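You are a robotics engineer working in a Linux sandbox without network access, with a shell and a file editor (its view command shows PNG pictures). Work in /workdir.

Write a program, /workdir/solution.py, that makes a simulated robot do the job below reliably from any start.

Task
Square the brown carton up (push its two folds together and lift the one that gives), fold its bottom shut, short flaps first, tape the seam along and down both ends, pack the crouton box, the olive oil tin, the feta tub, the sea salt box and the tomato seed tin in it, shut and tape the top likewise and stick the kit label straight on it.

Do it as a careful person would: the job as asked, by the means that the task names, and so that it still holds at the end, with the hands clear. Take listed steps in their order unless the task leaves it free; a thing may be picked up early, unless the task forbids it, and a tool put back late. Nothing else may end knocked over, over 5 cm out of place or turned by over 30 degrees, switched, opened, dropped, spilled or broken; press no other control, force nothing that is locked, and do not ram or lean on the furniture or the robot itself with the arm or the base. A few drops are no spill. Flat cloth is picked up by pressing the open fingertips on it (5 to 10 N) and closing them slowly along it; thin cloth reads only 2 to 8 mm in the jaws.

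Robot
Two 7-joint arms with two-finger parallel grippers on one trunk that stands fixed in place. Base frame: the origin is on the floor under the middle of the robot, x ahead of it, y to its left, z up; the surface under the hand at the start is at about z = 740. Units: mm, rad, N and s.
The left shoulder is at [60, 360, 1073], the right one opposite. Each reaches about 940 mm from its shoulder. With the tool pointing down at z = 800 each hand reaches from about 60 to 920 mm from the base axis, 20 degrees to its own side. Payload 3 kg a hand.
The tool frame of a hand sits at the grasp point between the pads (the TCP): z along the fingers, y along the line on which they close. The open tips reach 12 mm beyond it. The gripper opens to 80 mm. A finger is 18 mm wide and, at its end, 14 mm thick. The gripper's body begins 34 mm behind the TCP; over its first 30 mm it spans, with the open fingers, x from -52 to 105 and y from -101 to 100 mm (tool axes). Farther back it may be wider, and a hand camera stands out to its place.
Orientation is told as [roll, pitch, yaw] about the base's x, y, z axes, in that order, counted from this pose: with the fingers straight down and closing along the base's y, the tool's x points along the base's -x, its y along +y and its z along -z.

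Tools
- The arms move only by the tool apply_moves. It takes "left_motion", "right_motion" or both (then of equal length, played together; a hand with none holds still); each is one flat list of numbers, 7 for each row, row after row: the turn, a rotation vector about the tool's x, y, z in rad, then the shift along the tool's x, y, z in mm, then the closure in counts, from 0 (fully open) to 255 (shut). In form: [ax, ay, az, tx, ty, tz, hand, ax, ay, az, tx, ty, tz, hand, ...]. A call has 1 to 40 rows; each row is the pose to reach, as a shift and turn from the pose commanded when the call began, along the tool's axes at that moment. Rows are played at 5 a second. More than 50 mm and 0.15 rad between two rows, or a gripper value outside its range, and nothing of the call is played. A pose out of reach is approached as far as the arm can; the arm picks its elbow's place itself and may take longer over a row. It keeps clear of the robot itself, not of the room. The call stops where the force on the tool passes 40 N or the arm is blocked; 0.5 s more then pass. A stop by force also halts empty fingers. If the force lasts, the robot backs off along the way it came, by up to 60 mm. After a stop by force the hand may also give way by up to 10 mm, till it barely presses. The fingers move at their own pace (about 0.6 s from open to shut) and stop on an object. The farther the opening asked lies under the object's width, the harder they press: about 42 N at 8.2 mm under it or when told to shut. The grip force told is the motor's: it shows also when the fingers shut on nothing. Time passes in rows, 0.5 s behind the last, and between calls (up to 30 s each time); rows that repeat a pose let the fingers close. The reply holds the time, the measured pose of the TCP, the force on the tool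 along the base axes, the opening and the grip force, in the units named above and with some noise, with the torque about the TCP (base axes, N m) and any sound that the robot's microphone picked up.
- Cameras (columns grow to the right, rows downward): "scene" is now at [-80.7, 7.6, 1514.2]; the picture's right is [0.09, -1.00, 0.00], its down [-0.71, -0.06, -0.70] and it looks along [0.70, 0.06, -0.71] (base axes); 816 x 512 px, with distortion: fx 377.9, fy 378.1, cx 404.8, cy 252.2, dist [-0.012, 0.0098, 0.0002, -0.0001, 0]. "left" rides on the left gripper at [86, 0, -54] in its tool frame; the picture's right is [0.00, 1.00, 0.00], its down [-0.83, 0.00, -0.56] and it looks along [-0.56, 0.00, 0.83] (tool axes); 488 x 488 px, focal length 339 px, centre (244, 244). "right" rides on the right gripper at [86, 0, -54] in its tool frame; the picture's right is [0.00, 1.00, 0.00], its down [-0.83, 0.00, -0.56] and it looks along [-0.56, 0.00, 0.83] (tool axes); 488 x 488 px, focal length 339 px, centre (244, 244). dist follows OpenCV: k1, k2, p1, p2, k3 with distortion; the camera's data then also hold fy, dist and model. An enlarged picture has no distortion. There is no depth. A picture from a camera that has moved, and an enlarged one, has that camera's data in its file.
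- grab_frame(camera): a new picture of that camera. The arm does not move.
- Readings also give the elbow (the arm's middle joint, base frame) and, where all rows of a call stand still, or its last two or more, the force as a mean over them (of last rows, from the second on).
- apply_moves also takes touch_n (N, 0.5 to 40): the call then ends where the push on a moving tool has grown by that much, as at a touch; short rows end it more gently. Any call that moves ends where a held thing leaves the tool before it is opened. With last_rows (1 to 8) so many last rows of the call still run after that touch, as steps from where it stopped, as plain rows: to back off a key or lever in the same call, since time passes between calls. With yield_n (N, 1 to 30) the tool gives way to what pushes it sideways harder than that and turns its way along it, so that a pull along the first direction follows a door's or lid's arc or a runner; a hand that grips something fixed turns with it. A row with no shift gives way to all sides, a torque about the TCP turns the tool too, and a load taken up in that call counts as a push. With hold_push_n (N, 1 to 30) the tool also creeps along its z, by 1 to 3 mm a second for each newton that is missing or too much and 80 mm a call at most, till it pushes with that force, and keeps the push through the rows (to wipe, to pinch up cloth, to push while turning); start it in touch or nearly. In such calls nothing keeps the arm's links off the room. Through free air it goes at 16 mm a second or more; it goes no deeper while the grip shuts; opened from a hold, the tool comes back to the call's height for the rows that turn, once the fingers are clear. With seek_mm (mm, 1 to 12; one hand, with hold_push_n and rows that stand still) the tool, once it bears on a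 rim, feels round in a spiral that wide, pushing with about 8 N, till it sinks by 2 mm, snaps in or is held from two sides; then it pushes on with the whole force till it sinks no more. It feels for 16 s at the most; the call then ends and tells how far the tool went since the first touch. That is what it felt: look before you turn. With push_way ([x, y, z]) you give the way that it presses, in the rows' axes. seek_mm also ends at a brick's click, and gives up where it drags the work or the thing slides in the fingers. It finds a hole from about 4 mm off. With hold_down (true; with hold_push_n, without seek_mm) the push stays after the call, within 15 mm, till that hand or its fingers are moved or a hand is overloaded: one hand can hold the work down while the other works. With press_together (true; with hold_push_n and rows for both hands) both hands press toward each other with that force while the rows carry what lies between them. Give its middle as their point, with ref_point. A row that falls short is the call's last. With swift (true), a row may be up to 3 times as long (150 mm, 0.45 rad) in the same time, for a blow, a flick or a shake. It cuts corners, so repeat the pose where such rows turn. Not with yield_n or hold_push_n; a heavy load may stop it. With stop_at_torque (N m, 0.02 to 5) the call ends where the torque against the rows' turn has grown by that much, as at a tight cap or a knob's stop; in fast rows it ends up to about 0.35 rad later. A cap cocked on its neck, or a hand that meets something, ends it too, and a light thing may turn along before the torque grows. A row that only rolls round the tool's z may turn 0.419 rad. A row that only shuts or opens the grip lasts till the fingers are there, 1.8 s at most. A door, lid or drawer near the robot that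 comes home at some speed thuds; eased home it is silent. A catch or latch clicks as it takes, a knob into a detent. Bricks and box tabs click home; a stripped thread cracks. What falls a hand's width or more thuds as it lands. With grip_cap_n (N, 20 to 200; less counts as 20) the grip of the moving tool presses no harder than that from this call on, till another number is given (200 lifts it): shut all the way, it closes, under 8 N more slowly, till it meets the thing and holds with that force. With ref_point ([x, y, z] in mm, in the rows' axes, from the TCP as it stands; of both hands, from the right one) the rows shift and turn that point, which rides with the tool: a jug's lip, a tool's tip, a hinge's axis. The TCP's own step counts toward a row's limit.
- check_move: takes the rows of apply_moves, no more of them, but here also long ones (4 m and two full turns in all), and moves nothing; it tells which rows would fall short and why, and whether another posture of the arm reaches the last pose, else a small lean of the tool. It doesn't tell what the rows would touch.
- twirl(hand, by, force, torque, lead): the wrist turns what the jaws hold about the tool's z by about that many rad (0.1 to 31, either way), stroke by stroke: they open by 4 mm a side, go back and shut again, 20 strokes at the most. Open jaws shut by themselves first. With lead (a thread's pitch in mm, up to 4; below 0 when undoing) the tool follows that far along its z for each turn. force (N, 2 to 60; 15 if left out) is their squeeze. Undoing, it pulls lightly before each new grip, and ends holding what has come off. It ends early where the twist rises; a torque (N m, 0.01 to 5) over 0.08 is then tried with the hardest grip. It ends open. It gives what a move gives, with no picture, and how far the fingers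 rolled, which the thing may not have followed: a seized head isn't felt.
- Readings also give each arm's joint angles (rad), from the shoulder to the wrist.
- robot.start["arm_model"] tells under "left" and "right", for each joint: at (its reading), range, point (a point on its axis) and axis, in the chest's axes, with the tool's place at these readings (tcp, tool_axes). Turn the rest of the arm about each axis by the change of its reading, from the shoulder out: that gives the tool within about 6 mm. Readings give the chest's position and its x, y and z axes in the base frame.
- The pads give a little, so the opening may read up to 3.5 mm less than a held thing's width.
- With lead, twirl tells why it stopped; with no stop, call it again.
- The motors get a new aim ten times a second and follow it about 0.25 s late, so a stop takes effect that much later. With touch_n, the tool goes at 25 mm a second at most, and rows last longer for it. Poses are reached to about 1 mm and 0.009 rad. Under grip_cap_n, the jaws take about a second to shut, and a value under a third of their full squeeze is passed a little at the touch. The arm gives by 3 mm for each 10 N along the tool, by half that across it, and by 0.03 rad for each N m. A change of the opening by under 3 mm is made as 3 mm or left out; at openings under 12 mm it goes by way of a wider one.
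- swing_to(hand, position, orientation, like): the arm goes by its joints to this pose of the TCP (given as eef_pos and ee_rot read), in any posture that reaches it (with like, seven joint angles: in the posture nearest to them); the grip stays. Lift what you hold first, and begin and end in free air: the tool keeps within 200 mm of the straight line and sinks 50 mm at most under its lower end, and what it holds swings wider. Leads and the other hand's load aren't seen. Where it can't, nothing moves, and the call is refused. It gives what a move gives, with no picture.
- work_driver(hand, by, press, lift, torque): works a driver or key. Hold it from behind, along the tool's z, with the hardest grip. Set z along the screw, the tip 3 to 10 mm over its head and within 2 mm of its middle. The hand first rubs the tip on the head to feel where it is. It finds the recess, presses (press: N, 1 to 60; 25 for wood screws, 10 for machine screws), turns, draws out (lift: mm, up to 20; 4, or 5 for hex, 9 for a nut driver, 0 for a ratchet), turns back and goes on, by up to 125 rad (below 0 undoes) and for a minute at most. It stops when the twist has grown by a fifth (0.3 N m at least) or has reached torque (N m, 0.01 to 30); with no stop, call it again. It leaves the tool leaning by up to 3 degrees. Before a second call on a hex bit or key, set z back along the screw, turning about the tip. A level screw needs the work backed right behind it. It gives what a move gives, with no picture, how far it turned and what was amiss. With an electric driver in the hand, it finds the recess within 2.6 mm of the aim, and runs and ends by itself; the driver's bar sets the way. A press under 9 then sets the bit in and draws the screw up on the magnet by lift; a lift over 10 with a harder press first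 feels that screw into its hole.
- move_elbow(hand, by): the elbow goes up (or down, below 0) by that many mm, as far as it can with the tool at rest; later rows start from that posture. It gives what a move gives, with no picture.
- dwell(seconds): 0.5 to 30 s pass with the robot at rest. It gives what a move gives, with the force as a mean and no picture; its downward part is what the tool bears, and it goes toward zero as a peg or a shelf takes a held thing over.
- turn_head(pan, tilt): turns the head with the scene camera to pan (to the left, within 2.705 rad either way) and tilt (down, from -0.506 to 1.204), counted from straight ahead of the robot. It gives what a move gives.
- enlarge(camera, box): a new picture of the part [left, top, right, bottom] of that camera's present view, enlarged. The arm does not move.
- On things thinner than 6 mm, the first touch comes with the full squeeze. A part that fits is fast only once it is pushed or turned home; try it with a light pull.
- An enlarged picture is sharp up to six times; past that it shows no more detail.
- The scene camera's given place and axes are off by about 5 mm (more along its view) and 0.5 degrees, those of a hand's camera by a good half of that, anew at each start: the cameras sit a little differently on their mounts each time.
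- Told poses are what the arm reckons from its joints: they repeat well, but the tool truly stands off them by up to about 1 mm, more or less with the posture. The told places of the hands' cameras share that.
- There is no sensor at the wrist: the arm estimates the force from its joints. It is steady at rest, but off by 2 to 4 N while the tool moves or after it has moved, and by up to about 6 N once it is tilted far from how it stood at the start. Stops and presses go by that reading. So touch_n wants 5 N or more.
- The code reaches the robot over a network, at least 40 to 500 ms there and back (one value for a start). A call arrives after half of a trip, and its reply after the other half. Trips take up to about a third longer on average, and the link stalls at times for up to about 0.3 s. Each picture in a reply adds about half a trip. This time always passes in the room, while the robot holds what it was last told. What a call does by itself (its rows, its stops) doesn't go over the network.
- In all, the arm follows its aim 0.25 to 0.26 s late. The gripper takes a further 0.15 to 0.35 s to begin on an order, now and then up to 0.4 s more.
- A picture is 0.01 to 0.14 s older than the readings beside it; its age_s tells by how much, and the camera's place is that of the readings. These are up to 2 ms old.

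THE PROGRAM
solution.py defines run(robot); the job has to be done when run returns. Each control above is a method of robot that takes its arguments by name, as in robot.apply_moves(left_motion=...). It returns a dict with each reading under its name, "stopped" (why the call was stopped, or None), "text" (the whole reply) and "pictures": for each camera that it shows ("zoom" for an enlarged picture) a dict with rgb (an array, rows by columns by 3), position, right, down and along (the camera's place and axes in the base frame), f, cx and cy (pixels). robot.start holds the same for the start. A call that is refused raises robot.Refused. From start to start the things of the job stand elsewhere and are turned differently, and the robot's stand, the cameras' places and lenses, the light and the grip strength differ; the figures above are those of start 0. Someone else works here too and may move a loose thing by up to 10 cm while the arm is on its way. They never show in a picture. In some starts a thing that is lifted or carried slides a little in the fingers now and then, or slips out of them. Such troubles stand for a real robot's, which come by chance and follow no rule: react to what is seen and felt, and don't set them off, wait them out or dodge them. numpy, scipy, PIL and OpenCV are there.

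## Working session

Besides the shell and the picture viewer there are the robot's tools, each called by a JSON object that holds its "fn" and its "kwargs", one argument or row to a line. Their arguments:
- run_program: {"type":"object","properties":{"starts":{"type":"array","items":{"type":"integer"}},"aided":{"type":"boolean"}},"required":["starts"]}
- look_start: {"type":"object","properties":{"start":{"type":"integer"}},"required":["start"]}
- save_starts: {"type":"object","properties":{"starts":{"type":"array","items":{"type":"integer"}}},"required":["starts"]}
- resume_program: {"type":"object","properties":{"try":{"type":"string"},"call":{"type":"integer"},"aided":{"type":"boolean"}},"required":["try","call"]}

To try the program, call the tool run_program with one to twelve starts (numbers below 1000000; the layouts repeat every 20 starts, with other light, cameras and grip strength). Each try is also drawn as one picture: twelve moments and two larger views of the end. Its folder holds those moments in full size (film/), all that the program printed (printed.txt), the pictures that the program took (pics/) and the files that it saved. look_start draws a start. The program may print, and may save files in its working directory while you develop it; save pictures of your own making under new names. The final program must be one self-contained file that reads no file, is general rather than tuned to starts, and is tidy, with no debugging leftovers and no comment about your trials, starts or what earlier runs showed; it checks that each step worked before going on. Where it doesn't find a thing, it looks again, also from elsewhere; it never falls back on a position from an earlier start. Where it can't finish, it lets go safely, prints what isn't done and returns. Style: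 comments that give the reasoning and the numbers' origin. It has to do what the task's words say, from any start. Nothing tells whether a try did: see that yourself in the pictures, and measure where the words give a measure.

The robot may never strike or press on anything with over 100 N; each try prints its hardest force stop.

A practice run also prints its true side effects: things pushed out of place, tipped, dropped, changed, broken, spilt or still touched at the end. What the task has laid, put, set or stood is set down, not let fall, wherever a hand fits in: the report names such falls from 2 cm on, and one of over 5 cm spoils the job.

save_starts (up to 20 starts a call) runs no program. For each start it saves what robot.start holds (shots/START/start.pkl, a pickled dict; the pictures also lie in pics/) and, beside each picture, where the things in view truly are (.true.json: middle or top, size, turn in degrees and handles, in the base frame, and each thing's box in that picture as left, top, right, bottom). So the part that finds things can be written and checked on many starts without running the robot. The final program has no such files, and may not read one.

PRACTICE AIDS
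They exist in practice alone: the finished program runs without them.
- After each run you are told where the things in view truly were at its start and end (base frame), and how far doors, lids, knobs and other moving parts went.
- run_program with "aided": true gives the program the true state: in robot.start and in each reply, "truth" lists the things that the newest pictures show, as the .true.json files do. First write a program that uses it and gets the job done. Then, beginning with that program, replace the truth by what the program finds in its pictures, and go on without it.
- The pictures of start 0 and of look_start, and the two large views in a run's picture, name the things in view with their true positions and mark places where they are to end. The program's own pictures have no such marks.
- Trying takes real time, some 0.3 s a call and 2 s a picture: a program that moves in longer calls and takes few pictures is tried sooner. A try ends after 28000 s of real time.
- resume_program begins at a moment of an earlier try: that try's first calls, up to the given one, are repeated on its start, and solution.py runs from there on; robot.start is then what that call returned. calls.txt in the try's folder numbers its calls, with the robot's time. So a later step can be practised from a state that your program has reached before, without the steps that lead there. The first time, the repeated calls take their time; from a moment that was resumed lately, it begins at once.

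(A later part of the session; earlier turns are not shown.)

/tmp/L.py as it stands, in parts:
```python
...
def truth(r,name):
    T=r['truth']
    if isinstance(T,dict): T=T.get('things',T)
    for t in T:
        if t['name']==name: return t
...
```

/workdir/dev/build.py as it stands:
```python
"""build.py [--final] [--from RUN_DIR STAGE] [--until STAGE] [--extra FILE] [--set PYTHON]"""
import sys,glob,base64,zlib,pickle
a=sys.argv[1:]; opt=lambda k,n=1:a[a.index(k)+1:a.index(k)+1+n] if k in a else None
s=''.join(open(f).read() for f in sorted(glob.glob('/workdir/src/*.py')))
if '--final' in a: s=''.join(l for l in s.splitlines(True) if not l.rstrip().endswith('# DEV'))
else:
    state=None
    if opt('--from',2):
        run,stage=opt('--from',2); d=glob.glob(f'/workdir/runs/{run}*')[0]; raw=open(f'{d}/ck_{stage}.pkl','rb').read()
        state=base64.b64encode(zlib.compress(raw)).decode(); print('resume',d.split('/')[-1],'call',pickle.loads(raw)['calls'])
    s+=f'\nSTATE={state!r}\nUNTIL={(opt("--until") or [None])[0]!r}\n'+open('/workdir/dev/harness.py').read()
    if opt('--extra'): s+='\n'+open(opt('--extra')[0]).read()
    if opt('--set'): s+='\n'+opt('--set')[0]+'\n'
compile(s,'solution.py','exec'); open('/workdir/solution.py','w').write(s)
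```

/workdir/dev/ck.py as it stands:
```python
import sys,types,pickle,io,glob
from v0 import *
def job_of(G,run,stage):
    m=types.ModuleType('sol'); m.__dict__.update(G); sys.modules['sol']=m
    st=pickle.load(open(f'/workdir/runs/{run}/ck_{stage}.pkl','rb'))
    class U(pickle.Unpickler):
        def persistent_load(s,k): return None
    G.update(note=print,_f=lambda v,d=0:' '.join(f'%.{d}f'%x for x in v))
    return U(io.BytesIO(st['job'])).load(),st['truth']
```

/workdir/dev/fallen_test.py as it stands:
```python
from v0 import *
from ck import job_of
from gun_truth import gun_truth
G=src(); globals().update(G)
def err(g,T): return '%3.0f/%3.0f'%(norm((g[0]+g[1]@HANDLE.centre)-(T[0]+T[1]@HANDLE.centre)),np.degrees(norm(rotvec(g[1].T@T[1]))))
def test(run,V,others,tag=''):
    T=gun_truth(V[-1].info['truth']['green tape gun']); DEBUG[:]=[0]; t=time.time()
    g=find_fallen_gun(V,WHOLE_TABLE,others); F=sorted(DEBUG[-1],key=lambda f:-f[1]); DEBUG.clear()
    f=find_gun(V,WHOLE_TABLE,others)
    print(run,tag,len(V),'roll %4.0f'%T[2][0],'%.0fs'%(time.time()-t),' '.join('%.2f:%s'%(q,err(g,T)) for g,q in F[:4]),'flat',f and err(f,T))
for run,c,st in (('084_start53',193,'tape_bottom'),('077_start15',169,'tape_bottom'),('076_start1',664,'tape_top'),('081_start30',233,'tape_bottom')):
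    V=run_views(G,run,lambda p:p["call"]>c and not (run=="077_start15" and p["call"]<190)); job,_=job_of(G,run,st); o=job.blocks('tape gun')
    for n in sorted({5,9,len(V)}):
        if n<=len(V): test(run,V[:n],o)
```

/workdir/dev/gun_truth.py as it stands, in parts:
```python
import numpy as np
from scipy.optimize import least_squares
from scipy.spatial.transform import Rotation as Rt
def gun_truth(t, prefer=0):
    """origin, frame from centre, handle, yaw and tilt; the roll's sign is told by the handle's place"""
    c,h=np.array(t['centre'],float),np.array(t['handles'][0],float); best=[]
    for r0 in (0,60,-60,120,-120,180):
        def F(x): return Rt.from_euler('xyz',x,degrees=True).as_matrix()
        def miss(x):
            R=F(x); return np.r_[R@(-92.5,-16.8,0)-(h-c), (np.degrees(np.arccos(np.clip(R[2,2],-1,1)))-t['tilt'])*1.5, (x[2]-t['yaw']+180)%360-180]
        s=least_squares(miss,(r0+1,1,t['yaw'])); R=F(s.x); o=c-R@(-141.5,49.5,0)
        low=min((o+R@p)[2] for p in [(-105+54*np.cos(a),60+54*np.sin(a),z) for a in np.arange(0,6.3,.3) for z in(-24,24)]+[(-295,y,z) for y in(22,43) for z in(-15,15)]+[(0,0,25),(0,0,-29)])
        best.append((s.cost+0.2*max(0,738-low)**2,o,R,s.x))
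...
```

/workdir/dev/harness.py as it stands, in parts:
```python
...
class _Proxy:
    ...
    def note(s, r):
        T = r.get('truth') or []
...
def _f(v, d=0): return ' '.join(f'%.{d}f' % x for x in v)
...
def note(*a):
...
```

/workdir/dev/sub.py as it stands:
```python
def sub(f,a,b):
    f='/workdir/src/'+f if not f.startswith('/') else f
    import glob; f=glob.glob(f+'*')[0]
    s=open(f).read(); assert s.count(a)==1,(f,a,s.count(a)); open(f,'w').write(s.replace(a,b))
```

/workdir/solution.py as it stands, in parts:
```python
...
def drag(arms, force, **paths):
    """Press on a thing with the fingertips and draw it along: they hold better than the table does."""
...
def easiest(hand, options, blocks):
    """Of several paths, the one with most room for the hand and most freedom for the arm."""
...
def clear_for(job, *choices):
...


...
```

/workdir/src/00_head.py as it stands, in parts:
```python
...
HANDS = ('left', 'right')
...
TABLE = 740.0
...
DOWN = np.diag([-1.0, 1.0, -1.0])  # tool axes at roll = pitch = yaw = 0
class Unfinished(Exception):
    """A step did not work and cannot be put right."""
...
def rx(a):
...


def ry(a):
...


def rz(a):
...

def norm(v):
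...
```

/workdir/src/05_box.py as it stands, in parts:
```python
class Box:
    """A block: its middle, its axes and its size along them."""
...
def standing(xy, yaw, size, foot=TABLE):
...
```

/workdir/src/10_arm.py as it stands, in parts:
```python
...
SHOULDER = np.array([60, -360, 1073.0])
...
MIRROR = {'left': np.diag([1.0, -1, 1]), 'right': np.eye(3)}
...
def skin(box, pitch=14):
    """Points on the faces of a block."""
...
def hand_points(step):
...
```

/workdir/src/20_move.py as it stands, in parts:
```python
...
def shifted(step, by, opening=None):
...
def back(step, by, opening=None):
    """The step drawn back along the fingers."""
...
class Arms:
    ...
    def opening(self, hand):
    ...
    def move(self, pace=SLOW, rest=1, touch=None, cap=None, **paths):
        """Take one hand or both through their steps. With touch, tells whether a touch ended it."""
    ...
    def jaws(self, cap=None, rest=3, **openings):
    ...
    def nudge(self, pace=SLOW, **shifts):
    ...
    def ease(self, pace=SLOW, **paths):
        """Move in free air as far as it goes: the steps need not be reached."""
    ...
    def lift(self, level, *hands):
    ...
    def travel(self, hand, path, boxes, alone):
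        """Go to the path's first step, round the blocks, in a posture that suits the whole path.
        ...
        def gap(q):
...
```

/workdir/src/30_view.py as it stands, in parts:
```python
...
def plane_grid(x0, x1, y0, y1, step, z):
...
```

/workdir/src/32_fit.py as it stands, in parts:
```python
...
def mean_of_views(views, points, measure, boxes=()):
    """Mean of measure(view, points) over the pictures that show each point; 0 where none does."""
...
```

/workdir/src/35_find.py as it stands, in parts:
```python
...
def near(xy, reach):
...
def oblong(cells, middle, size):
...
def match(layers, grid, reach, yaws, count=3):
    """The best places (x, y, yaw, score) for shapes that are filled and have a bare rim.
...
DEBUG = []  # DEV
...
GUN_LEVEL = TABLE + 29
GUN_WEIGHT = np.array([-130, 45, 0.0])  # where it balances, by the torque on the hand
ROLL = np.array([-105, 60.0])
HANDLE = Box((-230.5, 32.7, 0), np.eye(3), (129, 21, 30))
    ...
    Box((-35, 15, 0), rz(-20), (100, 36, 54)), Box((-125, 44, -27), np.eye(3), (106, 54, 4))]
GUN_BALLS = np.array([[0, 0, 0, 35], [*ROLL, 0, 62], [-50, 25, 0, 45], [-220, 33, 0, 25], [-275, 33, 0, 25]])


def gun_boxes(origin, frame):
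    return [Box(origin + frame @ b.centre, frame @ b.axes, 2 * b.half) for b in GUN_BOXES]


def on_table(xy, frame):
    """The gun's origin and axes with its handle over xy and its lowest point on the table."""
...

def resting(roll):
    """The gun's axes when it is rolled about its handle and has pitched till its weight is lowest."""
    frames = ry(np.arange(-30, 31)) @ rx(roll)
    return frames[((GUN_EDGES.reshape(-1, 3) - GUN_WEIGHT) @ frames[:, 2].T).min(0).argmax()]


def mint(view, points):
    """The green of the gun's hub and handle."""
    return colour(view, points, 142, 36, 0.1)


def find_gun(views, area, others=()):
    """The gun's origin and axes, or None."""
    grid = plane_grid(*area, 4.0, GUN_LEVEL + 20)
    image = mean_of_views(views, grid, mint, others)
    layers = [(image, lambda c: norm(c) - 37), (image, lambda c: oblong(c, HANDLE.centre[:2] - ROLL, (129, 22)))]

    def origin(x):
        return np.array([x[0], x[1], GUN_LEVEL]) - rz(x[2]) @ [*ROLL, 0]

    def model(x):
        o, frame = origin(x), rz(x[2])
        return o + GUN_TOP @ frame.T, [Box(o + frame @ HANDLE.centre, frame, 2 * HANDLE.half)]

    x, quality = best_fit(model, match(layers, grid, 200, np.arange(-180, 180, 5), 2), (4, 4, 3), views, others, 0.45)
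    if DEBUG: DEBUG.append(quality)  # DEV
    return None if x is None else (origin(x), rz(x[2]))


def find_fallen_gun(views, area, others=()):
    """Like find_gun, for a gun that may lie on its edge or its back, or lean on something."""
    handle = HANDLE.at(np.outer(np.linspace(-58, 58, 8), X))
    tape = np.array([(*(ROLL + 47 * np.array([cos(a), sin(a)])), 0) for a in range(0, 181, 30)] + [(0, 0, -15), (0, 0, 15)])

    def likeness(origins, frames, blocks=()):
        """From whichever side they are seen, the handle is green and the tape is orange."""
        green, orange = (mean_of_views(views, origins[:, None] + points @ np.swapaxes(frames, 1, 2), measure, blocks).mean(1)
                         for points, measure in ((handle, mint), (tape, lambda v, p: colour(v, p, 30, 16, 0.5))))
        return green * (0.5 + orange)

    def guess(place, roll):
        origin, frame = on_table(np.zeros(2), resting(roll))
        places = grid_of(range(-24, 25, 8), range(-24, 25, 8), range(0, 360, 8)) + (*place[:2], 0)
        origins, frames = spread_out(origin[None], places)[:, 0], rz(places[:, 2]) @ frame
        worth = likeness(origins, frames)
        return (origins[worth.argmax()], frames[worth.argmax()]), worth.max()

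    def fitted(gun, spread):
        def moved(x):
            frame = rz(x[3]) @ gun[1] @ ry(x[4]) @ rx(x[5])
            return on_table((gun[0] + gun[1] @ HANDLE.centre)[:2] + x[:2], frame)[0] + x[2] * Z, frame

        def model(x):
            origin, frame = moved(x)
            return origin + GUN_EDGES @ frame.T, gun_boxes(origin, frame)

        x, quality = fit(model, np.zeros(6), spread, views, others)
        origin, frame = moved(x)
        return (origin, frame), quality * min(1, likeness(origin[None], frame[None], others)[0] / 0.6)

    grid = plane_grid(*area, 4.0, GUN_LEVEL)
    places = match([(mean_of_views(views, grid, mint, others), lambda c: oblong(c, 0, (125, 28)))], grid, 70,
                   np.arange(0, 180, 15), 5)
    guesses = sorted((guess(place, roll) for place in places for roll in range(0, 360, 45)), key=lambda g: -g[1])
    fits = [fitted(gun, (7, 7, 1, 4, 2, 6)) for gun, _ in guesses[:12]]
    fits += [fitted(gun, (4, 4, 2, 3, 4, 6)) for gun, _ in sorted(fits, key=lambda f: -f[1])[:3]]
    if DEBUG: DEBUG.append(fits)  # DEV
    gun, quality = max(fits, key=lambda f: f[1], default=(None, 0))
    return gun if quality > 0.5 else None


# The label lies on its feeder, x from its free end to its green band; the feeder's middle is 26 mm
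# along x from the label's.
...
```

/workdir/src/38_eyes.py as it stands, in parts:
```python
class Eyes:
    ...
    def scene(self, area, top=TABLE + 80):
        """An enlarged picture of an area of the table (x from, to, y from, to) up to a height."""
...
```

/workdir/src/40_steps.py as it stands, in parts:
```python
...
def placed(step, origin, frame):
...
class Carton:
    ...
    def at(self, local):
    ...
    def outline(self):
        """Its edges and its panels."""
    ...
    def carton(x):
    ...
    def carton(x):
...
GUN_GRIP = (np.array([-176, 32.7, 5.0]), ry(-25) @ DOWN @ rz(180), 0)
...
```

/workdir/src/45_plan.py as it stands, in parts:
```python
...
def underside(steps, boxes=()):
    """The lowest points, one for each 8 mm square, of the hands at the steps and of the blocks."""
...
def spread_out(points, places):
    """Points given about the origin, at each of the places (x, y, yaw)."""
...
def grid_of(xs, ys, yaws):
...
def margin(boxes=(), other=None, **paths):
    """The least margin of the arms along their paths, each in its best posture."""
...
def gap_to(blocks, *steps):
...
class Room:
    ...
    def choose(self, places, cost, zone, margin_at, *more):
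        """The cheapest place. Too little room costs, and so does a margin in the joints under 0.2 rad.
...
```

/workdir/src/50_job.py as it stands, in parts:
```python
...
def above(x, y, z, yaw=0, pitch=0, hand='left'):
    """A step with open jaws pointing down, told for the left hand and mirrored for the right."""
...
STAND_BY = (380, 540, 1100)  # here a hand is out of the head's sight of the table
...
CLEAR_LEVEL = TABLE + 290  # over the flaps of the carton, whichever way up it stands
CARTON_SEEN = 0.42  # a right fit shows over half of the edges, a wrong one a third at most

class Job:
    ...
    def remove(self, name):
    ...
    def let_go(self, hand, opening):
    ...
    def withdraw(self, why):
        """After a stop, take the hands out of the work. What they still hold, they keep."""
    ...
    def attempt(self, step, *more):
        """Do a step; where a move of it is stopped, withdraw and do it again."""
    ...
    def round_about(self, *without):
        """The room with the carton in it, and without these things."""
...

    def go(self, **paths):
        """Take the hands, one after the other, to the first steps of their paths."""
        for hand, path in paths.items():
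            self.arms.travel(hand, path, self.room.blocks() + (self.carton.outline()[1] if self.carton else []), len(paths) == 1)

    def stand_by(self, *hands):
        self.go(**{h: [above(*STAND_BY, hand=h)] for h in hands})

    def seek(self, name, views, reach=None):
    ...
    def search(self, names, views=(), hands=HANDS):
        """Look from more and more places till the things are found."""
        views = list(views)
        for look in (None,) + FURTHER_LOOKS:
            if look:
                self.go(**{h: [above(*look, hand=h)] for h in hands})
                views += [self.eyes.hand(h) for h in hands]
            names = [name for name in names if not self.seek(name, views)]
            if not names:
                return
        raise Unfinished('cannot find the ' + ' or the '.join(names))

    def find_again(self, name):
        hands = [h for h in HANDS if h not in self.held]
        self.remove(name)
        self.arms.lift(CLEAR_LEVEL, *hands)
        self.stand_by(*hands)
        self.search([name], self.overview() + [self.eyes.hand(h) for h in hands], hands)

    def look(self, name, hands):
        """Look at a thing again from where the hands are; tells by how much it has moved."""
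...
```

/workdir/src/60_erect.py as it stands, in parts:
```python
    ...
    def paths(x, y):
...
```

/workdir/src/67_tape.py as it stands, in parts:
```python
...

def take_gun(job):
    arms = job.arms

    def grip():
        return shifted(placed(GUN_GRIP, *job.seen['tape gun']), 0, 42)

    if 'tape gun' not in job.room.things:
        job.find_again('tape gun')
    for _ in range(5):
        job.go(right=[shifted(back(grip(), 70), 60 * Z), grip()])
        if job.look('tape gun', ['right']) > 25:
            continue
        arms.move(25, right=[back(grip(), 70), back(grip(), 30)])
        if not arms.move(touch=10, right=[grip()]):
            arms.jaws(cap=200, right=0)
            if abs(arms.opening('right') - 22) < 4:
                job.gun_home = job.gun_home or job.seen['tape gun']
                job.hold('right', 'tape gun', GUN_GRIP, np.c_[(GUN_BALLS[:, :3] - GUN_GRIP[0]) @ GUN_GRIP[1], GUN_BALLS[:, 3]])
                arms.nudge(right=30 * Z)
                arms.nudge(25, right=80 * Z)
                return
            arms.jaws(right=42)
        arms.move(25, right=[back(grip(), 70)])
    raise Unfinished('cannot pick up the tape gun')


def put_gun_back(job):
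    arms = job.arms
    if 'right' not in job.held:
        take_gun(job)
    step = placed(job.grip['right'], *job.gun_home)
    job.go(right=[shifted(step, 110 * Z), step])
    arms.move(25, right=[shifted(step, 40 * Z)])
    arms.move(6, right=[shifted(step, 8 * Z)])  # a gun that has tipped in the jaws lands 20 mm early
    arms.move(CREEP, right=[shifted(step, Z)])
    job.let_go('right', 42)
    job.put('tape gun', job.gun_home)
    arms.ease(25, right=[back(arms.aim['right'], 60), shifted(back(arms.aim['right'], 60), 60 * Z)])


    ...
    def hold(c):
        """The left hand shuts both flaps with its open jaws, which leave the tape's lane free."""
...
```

```bash
cd /workdir; cat > /tmp/e.py <<'E'
from sub import sub
s=open('src/35_find.py').read()
i=s.index('def find_gun(views'); j=s.index('def find_fallen_gun'); k=s.index('# The label lies on its feeder')
flat,fallen=s[i:j],s[j:k]
fallen=fallen.replace('''"""Like find_gun, for a gun that may lie on its edge or its back, or lean on something."""''','''"""The origin and axes of a gun that may lie on its edge or its back, or lean on something; or None."""''')
flat=flat.replace('''    if DEBUG: DEBUG.append(quality)  # DEV
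    return None if x is None else (origin(x), rz(x[2]))
''','''    gun = None if x is None else (origin(x), rz(x[2]))
    return gun if quality > 0.58 else find_fallen_gun(views, area, others) or gun
''').replace('''"""The gun's origin and axes, or None."""''','''"""The gun's origin and axes, or None. Unless it has fallen, it lies on its plate."""''')
open('src/35_find.py','w').write(s[:i]+fallen+flat+s[k:])
s=open('src/67_tape.py').read()
i=s.index('def take_gun(job):'); j=s.index('def put_gun_back(job):')
s=s[:i]+'''def grasp_gun(job, hand, grip, opening):
    """Take the gun by its handle with a grip that is told in its axes; tells whether it is in the hand."""
    def step():
        return shifted(placed(grip, *job.seen['tape gun']), 0, opening + 20)

    arms = job.arms
    job.go(**{hand: [shifted(back(step(), 70), 60 * Z), step()]})
    if job.look('tape gun', [hand]) > 25:
        return False
    arms.move(25, **{hand: [back(step(), 70), back(step(), 30)]})
    if not arms.move(touch=10, **{hand: [step()]}):
        arms.jaws(cap=200, **{hand: 0})
        if abs(arms.opening(hand) - opening) < 4:
            job.hold(hand, 'tape gun', grip, np.c_[(GUN_BALLS[:, :3] - grip[0]) @ grip[1], GUN_BALLS[:, 3]])
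            arms.nudge(**{hand: 30 * Z})
            arms.nudge(25, **{hand: 80 * Z})
            return True
        arms.jaws(**{hand: opening + 20})
    arms.move(25, **{hand: [back(step(), 70)]})
    return False


def grip_worth(job, hand, grip):
    """Above 0 if the hand has room for this grip on the gun as it lies, and the arm can get there."""
    step, blocks = shifted(placed(grip, *job.seen['tape gun']), 0, 50), job.blocks('tape gun')
    path = [shifted(back(step, 70), 60 * Z), back(step, 70), step]
    room = min(gap_to(blocks, *path) - 5, hand_points(step)[:, 2].min() - TABLE - 2, 10)
    return room if room < 0 else min(room, 50 * margin(blocks, **{hand: path}) + 2)


def carry_gun(job):
    """Bring a fallen gun toward its home, and tip it from its back on its edge or from there on its plate.

    Tells whether there is a way to do that.
    """
    def plan(hand, grip):
        origin, frame = on_table(np.zeros(2), ry(10 * (roll != 0)) @ rx(roll))  # nose down, to give the hand room
        step = shifted(placed(grip, origin, frame), 0, 70)
        step = shifted(step, Z * max(0, TABLE + 8 - hand_points(step)[:, 2].min()))
        zone = underside([step, back(step, 60)], gun_boxes(origin, frame) + gun_boxes(*on_table(np.zeros(2), np.eye(3))))
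        low = spread_out(zone[zone[:, 2] < TABLE + 120][::10], places)[..., :2]
        cost = (0.3 * norm(places - home) + 10 * np.maximum(0, 30 - cKDTree(job.clutter[:, :2]).query(low)[0].min(1))
                + 20 * np.maximum(0, job.room.front + 40 - spread_out(origin + GUN_BALLS[1:4, :3] @ frame.T, places)[..., 0].min(1)))
        choice = job.round_about('tape gun').choose(places, cost, zone, lambda p: margin(**{hand: way(step, p)}))
        return choice, hand, grip, way(step, choice.place)

    def way(step, place):
        step = placed(step, place * (1, 1, 0), rz(place[2]))
        return [shifted(step, 130 * Z), step, back(step, 60)]

    arms, (origin, frame) = job.arms, job.seen['tape gun']
    lies = int(round(np.degrees(np.arctan2(frame[2, 1], frame[2, 2])) / 90)) % 4
    roll = (0, 42, -95, -42)[lies]  # past its balance, which is at 54 from one edge, 70 from the other and 111 from its back
    upright = rx(-90 * lies)
    grips = [(HANDLE.at((x, 0, 0)) + 3 * upright[:, 2], upright @ ry(lean) @ DOWN @ rz(turned), 0)
             for x in (36, 10) for lean in (0, -25, 25) for turned in (0, 180)]  # the plate reaches to 52
    own = gun_boxes(np.zeros(3), np.eye(3))
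    grips = [g for g in grips if gap_to(own[:5] + own[6:], shifted(g, 0, 50)) > 3]
    home = np.r_[(job.gun_home[0] + job.gun_home[1] @ HANDLE.centre)[:2], Box(*job.gun_home, (0, 0, 0)).yaw()]
    places = home + grid_of(range(-120, 241, 30), range(-120, 421, 30), range(-180, 180, 20))
    for hand in HANDS[::-1]:
        plans = [plan(hand, grip) for grip in [g for g in grips if grip_worth(job, hand, g) > 0][:4]]
        choice, hand, grip, (high, step, away) = min(plans, key=lambda p: p[0].cost, default=(None, 0, 0, (0, 0, 0)))
        note('carry gun', lies, [round(p[0].cost) for p in plans], choice and (_f(choice.place), choice.hinder, hand))  # DEV
        if choice and choice.cost < 600:
            break
    else:
        return False
    clear_for(job, choice)
    if grasp_gun(job, hand, grip, 30 if lies % 2 else 22):
        arms.lift(TABLE + 200, hand)  # held behind its weight, the gun may nod
        job.go(**{hand: [shifted(s, 0, 0) for s in (high, step, away)]})
        arms.move(20, **{hand: [shifted(step, 30 * Z, 0)]})
        arms.move(6, touch=9, **{hand: [shifted(step, 0, 0)]})
        job.let_go(hand, 70)
        arms.ease(**{hand: [back(arms.aim[hand], 60)]})
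        arms.ease(25, **{hand: [shifted(arms.aim[hand], 90 * Z)]})
    return True


def drag_gun(job):
    """Draw a gun that cannot be grasped by the top of its roll to where there is more room."""
    boxes, room = gun_boxes(*job.seen['tape gun']), job.round_about('tape gun')
    points, middle = np.concatenate([skin(box) for box in boxes]), boxes[0].centre
    top = np.r_[middle[:2], points[norm((points - middle)[:, :2]) < 20, 2].max() + 12]
    hand = 'left' if middle[1] > 0 else 'right'

    def worth(by):
        reach = norm((middle + by - MIRROR[hand] @ SHOULDER)[:2])
        return (sum(min(room.gap(points + by * part), 70) for part in (0.3, 0.6, 1)) - 0.5 * abs(reach - 520)
                - 3 * max(0, job.room.front + 90 - (middle + by)[0]) - 3 * max(0, abs((middle + by)[1]) - 460))

    by = max((rz(a) @ (110, 0, 0) for a in range(0, 360, 15)), key=worth)
    presses = [(top, rz(yaw) @ ry(lean) @ DOWN, 12) for lean in (0, -20) for yaw in range(-180, 180, 15)]
    path = easiest(hand, [[p, shifted(p, by)] for p in presses], room.blocks())
    note('drag gun', _f(top), _f(by))  # DEV
    job.go(**{hand: [shifted(path[0], 110 * Z)] + path})
    if job.look('tape gun', [hand]) < 15:
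        drag(job.arms, 12, **{hand: path})
        job.remove('tape gun')


def take_gun(job):
    for _ in range(12):
        if 'tape gun' not in job.room.things:
            job.find_again('tape gun')
        note('gun', _f(job.seen['tape gun'][0] + job.seen['tape gun'][1] @ (-141.5, 49.5, 0)), _f(Rotation.from_matrix(job.seen['tape gun'][1]).as_euler('xyz', degrees=True)), 'true', *[_P.truth['green tape gun'][k] for k in ('centre', 'yaw', 'tilt')])  # DEV
        if job.gun_home and (job.seen['tape gun'][1][2, 2] < 0.99 or grip_worth(job, 'right', GUN_GRIP) < 0):
            if not carry_gun(job):
                drag_gun(job)
        elif grasp_gun(job, 'right', GUN_GRIP, 22):
            return
    raise Unfinished('cannot pick up the tape gun')


'''+s[j:]
s=s.replace('''            job.hold(hand, 'tape gun', grip,''','''            job.gun_home = job.gun_home or job.seen['tape gun']
            job.hold(hand, 'tape gun', grip,''')
open('src/67_tape.py','w').write(s)
E
./py /tmp/e.py; cat > x/drop_gun.py <<'E'
def tape(job):
    """drop the gun on purpose from the way to the carton, then recover"""
    arms = job.arms
    for k, (dx, dy, z, roll, pitch, yaw) in enumerate(DROPS):
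        job.attempt(take_gun)
        o, F = job.gun_home
        fr = rz(yaw) @ F @ ry(pitch) @ rx(roll); mid = o + F @ GUN_WEIGHT + (dx, dy, z)
        step = placed(job.grip['right'], mid - fr @ GUN_WEIGHT, fr)
        try: job.go(right=[step])
        except Stopped as why: note('no drop', why); job.withdraw(str(why)); continue
        job.let_go('right', 80); arms.ease(25, right=[back(arms.aim['right'], 50)]); job.withdraw('')
        note('#### drop', k)
        job.attempt(put_gun_back)
        job.stand_by('right'); job.eyes.scene(near(mid, 200)); t = _P.truth['green tape gun']
        note('#### home', _f(np.array(t['centre']) - o - F @ (-141.5, 49.5, 0)), t['yaw'], t['tilt'])
E
./py dev/build.py --from 084_start53 tape_bottom --until turn_upright --extra x/drop_gun.py --set "QUIET=False; DROPS=[(30,0,110,-75,0,0),(30,-20,150,70,0,40),(60,0,200,-40,70,0)]"
```

```text
resume 084_start53 call 153
```

{"fn": "resume_program", "kwargs": {
  "try": "084_start53",
  "call": 153,
  "aided": true
}}

```text
start 53: the program ran to its end; ended at 405 s after 71 calls; force stops 0; side effects: none; picture: runs/089_start53/film.png
truly, at the start (base frame, mm): brown carton middle [469.0, 5.0, 742.0], turned -90.0 degrees; crouton box middle [374.0, 187.0, 760.0], turned 36.0 degrees; brown carton inside top [424.0, 5.0, 828.0], turned -90.0 degrees; olive oil tin middle [361.0, 344.0, 756.0], turned -58.0 degrees; feta tub middle [463.0, 369.0, 758.0], turned -172.0 degrees; sea salt box middle [513.0, 194.0, 756.0], turned 99.0 degrees; tomato seed tin middle [400.0, -553.0, 751.0], turned 172.0 degrees; kit label middle [604.0, 250.0, 815.0], turned -90.0 degrees; label feeder middle [630.0, 250.0, 777.0], turned -90.0 degrees; brown carton back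 top flap middle [563.0, -165.0, 752.0], turned to 0.0 degrees (shut 90.0, open 0.0); brown carton back wall middle [469.0, -165.0, 752.0], turned to 178.0 degrees (shut 90.0, open 0.0); brown carton left wall middle [469.0, 40.0, 749.0], turned to 2.0 degrees (shut 90.0, open 0.0); brown carton left top flap middle [559.0, 40.0, 749.0], turned to 0.0 degrees (shut 90.0, open 0.0); brown carton back bottom flap middle [375.0, -165.0, 752.0], turned to 0.0 degrees (shut 90.0, open 0.0); brown carton front top flap middle [563.0, 5.0, 742.0], turned to 0.0 degrees (shut 90.0, open 0.0); brown carton left bottom flap middle [379.0, 40.0, 749.0], turned to 0.0 degrees (shut 90.0, open 0.0)
truly, at the end (base frame, mm): brown carton middle [472.0, -59.0, 876.0], turned -61.0 degrees; crouton box middle [574.0, 387.0, 760.0], turned 66.0 degrees; olive oil tin middle [361.0, 344.0, 756.0], turned -58.0 degrees; feta tub middle [463.0, 369.0, 758.0], turned -172.0 degrees; sea salt box middle [513.0, 194.0, 756.0], turned 99.0 degrees; tomato seed tin middle [400.0, -553.0, 751.0], turned 172.0 degrees; kit label middle [604.0, 250.0, 815.0], turned -90.0 degrees; brown carton left wall middle [488.0, 90.0, 876.0], turned to 90.2 degrees (shut 90.0, open 0.0); brown carton front bottom flap middle [501.0, -42.0, 954.0], turned to 51.3 degrees (shut 90.0, open 0.0); brown carton left bottom flap middle [509.0, 53.0, 925.0], turned to 87.2 degrees (shut 90.0, open 0.0); brown carton right bottom flap middle [586.0, -84.0, 925.0], turned to 87.6 degrees (shut 90.0, open 0.0); brown carton left top flap middle [488.0, 90.0, 787.0], turned to 0.0 degrees (shut 90.0, open 0.0); brown carton front top flap middle [472.0, -59.0, 783.0], turned to -0.6 degrees (shut 90.0, open 0.0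); brown carton right wall middle [608.0, -122.0, 876.0], turned to 90.2 degrees (shut 90.0, open 0.0); brown carton back bottom flap middle [596.0, 12.0, 957.0], turned to 46.4 degrees (shut 90.0, open 0.0); brown carton back wall middle [623.0, 27.0, 876.0], turned to 89.8 degrees (shut 90.0, open 0.0)
truly, parts that move: brown carton back top flap turns from 90 (shut) to 0 (open) degrees: 0 at the start, -0.6 to 3.4 on the way, 1.4 at the end; brown carton back wall turns from 90 (shut) to 0 (open) degrees: 178 at the start, 45 to 178 on the way, 89.8 at the end; brown carton left wall turns from 90 (shut) to 0 (open) degrees: 2 at the start, 2 to 135 on the way, 90.2 at the end; brown carton left top flap turns from 90 (shut) to 0 (open) degrees: 0 at the start, 0 to 0 on the way, 0 at the end; brown carton back bottom flap turns from 90 (shut) to 0 (open) degrees: 0 at the start, -0.4 to 90.3 on the way, 46.4 at the end; brown carton front top flap turns from 90 (shut) to 0 (open) degrees: 0 at the start, -2.1 to 0.6 on the way, -0.6 at the end; brown carton left bottom flap turns from 90 (shut) to 0 (open) degrees: 0 at the start, 0 to 101 on the way, 87.2 at the end; brown carton front bottom flap turns from 90 (shut) to 0 (open) degrees: 0 at the start, 0 to 90.3 on the way, 51.3 at the end
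gun 498 -405 769 0 0 2 true [498.0, -406.0, 769.0] 2.0 0
#### drop 0
FAILED in tape_bottom call 223 Unfinished('cannot find the tape gun') ['attempt:1799', 'tape:2845', 'attempt:1799', 'put_gun_back:2364', 'take_gun:2351', 'find_again:1848', 'search:1841']
calls 224 refused 0 t 399.6 wall 122
```

```bash
cd /workdir; dev/lg 089_start53 160 180 220 r; grep -E "\[tape" runs/089_start53/log.txt | sed -E 's/ .*\[tape/ [tape/' | tail -3
```

```text
160 grasp_gun<take_gun t297 r:453 -424 801 F 1 0 2 o42
161 grasp_gun<take_gun t299 r:465 -424 774 F 1 1 1 o42
162 jaws<grasp_gun<take_gun t301 r:465 -424 774 F 1 0 1 o22
163 nudge<grasp_gun<take_gun t302 r:464 -424 804 F 2 1 -4 o22 [tape INr 28 -17 19 -57 -0 -21 y2 t0]
164 nudge<grasp_gun<take_gun t304 r:465 -423 884 F 0 0 -4 o22
165 swing<go t306 r:539 -415 926 F 0 1 -3 o22
166 swing<go t308 r:578 -422 964 F 1 0 -3 o22
167 swing<go t310 r:521 -374 881 F 1 -1 -4 o22
168 swing<go t313 r:476 -395 854 F 1 1 -3 o22
169 swing<go t315 r:495 -409 892 F -0 2 -3 o22
170 go t316 r:495 -409 892 F -0 2 -3 o22
171 jaws<let_go t318 r:495 -410 892 F 0 2 0 o80 [tape at 528 -408 827 y19 t90]
172 ease t320 r:471 -367 904 F 0 3 1 o80
173 withdraw t322 r:471 -367 904 F 0 3 1 o80
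174 ease<withdraw t324 r:458 -342 931 F 1 3 0 o80
175 ease<withdraw t327 r:459 -340 1136 F -0 2 2 o80
# #### drop 0
176 swing<go<stand_by<find_again<take_gun<put_gun_back t329 r:459 -340 1136 F -0 3 2 o80
177 go<stand_by<find_again<take_gun<put_gun_back t330 r:459 -340 1136 F 0 3 2 o80
178 swing<go<stand_by<find_again<take_gun<put_gun_back t331 r:447 -333 1110 F 0 3 2 o80
179 swing<go<stand_by<find_again<take_gun<put_gun_back t333 r:400 -445 918 F 1 1 1 o80 [tape at 528 -408 827 y22 t90 d0]
180 swing<go<stand_by<find_again<take_gun<put_gun_back t336 r:386 -450 910 F 1 1 -0 o80 [tape at 531 -434 827 y71 t90 d26]
179 [tape at 528 -408 827 y22 t90 d0]
180 [tape at 531 -434 827 y71 t90 d26]
181 [tape at 532 -435 827 y75 t90 d1]
```

View /workdir/runs/089_start53/f0224_fail.png

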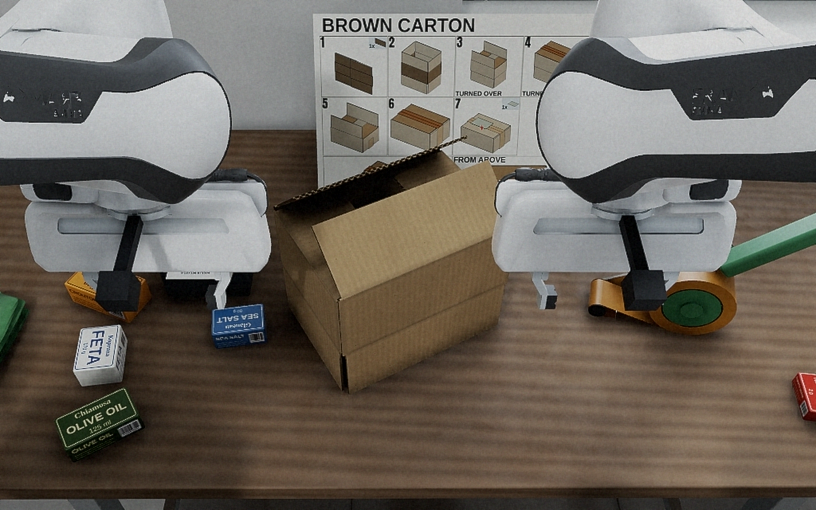

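```bash
cd /workdir; cat > /tmp/e.py <<'E'
from sub import sub
s=open('src/35_find.py').read()
i=s.index('def resting(roll):'); j=s.index('def mint(')
s=s[:i]+s[j:]
s=s.replace("GUN_WEIGHT = np.array([-130, 45, 0.0])  # where it balances, by the torque on the hand\n","")
s=s.replace('''[-275, 33, 0, 25]])

''','''[-275, 33, 0, 25]])
# Roll and pitch of the ways in which it can come to rest: on its plate, its back, either edge and
# its nose, or leaning on something.
GUN_RESTS = ((0, 0), (180, -4), (90, -7), (-90, -21), (-90, 44), (45, -6), (135, -6), (-45, -17), (-135, -17))

''',1)
i=s.index('    def guess(place, roll):'); j=s.index('    def fitted(gun, spread):')
s=s[:i]+'''    def guesses(roll, pitch):
        origin, frame = on_table(np.zeros(2), ry(pitch) @ rx(roll))
        grid = plane_grid(*area, 5.0, (origin + frame @ HANDLE.centre)[2])
        for place in match([(mean_of_views(views, grid, mint, others), lambda c: oblong(c, 0, (125, 28)))], grid, 70,
                           np.arange(0, 180, 15), 5):
            places = grid_of(range(-24, 25, 8), range(-24, 25, 8), range(0, 360, 8)) + (*place[:2], 0)
            origins, frames = spread_out(origin[None], places)[:, 0], rz(places[:, 2]) @ frame
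            worth = likeness(origins, frames)
            yield (origins[worth.argmax()], frames[worth.argmax()]), worth.max()

'''+s[j:]
i=s.index("    grid = plane_grid(*area, 4.0, GUN_LEVEL)\n"); j=s.index('    if DEBUG: DEBUG.append(fits)')
s=s[:i]+'''    fits = [guess for rest in GUN_RESTS for guess in guesses(*rest)]
    for count, spread in ((12, (7, 7, 1, 4, 2, 6)), (3, (4, 4, 2, 3, 4, 6))):
        fits = [fitted(gun, spread) for gun, _ in sorted(fits, key=lambda f: -f[1])[:count]]
'''+s[j:]
open('src/35_find.py','w').write(s)
sub('67_','gap_to(own[:5] + own[6:], shifted(g, 0, 50)) > 3','gap_to(own, shifted(g, 0, 50)) > 3')
sub('50_','''    def go(self, **paths):
        """Take the hands, one after the other, to the first steps of their paths."""
        for hand, path in paths.items():
            self.arms.travel(hand, path, self.room.blocks() + (self.carton.outline()[1] if self.carton else []), len(paths) == 1)

    def stand_by(self, *hands):
        self.go(**{h: [above(*STAND_BY, hand=h)] for h in hands})
''','''    def go(self, *more, **paths):
        """Take the hands, one after the other, to the first steps of their paths. more: further blocks to go round."""
        blocks = self.room.blocks() + list(more) + (self.carton.outline()[1] if self.carton else [])
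        for hand, path in paths.items():
            self.arms.travel(hand, path, blocks, len(paths) == 1)

    def stand_by(self, *hands):
        self.go(**{h: [above(*STAND_BY, hand=h)] for h in hands})
''')
sub('50_',"self.go(**{h: [above(*look, hand=h)] for h in hands})","self.go(ANYWHERE, **{h: [above(*look, hand=h)] for h in hands})")
sub('50_','''        self.arms.lift(CLEAR_LEVEL, *hands)
        self.stand_by(*hands)
''','''        self.arms.lift(CLEAR_LEVEL, *hands)
        self.go(ANYWHERE, **{h: [above(*STAND_BY, hand=h)] for h in hands})
''')
sub('50_','''CARTON_SEEN = 0.42''','''ANYWHERE = standing((600, 0), 0, (760, 1500, 190))  # the room that a lost thing may take up
CARTON_SEEN = 0.42''')
E
./py /tmp/e.py; sed -i "s/for run,c,st in (/for run,c,st in (('089_start53',181,'tape_bottom'),/" dev/fallen_test.py; sed -i "s/; f=find_gun.*//; s/    f=find_gun(V,WHOLE_TABLE,others)/    f=None/; s/'roll %4.0f'%T\[2\]\[0\]/T[2].round()/" dev/fallen_test.py; ./py dev/fallen_test.py; sed -i 's/F @ GUN_WEIGHT/F @ (-130, 45, 0)/; s/fr @ GUN_WEIGHT/fr @ (-130, 45, 0)/' x/drop_gun.py
```

```text
089_start53  5 [-90.  49.  75.] 3s 0.49:  7/  7 0.33:1051/135 0.23:1051/169 flat None
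089_start53  9 [-90.  49.  75.] 5s 0.40:  6/  7 0.23:1053/138 0.22:999/ 97 flat None
089_start53  15 [-90.  49.  75.] 8s 0.40: 10/  8 0.39:  6/  8 0.24:1053/138 flat None
084_start53  5 [-90. -21. 127.] 3s 0.72:  2/  1 0.39:  7/ 58 0.33:  8/127 flat None
084_start53  9 [-90. -21. 127.] 5s 0.71:  3/  1 0.43: 14/ 45 0.38: 13/ 50 flat None
084_start53  15 [-90. -21. 127.] 7s 0.70:  2/  1 0.37:  8/ 17 0.36:  9/ 50 flat None
077_start15  5 [-179.   -4.  -68.] 3s 0.54:  7/  6 0.36: 27/ 40 0.16: 35/139 flat None
077_start15  8 [-179.   -4.  -68.] 4s 0.57:  3/  2 0.37: 22/ 73 0.37: 27/ 41 flat None
076_start1  5 [-90. -21. -32.] 2s 0.77:  5/  8 0.65: 18/172 0.63:  6/172 flat None
076_start1  9 [-90. -21. -32.] 3s 0.74:  4/  7 0.63: 18/172 0.56:  8/176 flat None
076_start1  15 [-90. -21. -32.] 4s 0.59:  2/  1 0.53: 10/ 12 0.47: 15/173 flat None
081_start30  5 [ -0.  -0. 103.] 3s 0.70:  4/  2 0.44: 30/ 83 0.41:226/102 flat None
```

```bash
cd /workdir && ls src dev x | head -120 && wc -l src/*.py
```

```text
dev:
aik.py
aik_lib.py
build.py
ck.py
e1.py
e10.py
e11.py
e12.py
e13.py
e14.py
e15.py
e16.py
e17.py
e18.py
e19.py
e2.py
e20.py
e21.py
e22.py
e23.py
e24.py
e25.py
e26.py
e27.py
e28.py
e29.py
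e3.py
e30.py
e31.py
e32.py
e33.py
e34.py
e4.py
e5.py
e6.py
e7.py
e8.py
e9.py
fallen_test.py
flip.py
fold.py
goods_set.py
goods_test.py
gun_truth.py
harness.py
kin.py
layouts.py
lg
lib0.py
mont.py
odd.py
pack.py
packed_test.py
plan.py
plan_all.py
showsv.py
sub.py
survey_test.py
sv.py
tape.py
top.py
v0.py
vall.py
vcal.py
vplan.py
vt.py

src:
00_head.py
05_box.py
10_arm.py
20_move.py
30_view.py
32_fit.py
35_find.py
38_eyes.py
40_steps.py
45_plan.py
50_job.py
55_goods.py
60_erect.py
65_shut.py
67_tape.py
70_pack.py
75_label.py
90_run.py

x:
dbg_swing.py
drop_gun.py
mid22.py
    88 src/00_head.py
    45 src/05_box.py
   207 src/10_arm.py
   197 src/20_move.py
   168 src/30_view.py
    89 src/32_fit.py
   315 src/35_find.py
    43 src/38_eyes.py
   319 src/40_steps.py
   243 src/45_plan.py
   216 src/50_job.py
   126 src/55_goods.py
   116 src/60_erect.py
    65 src/65_shut.py
   238 src/67_tape.py
   126 src/70_pack.py
    81 src/75_label.py
    34 src/90_run.py
  2716 total
```

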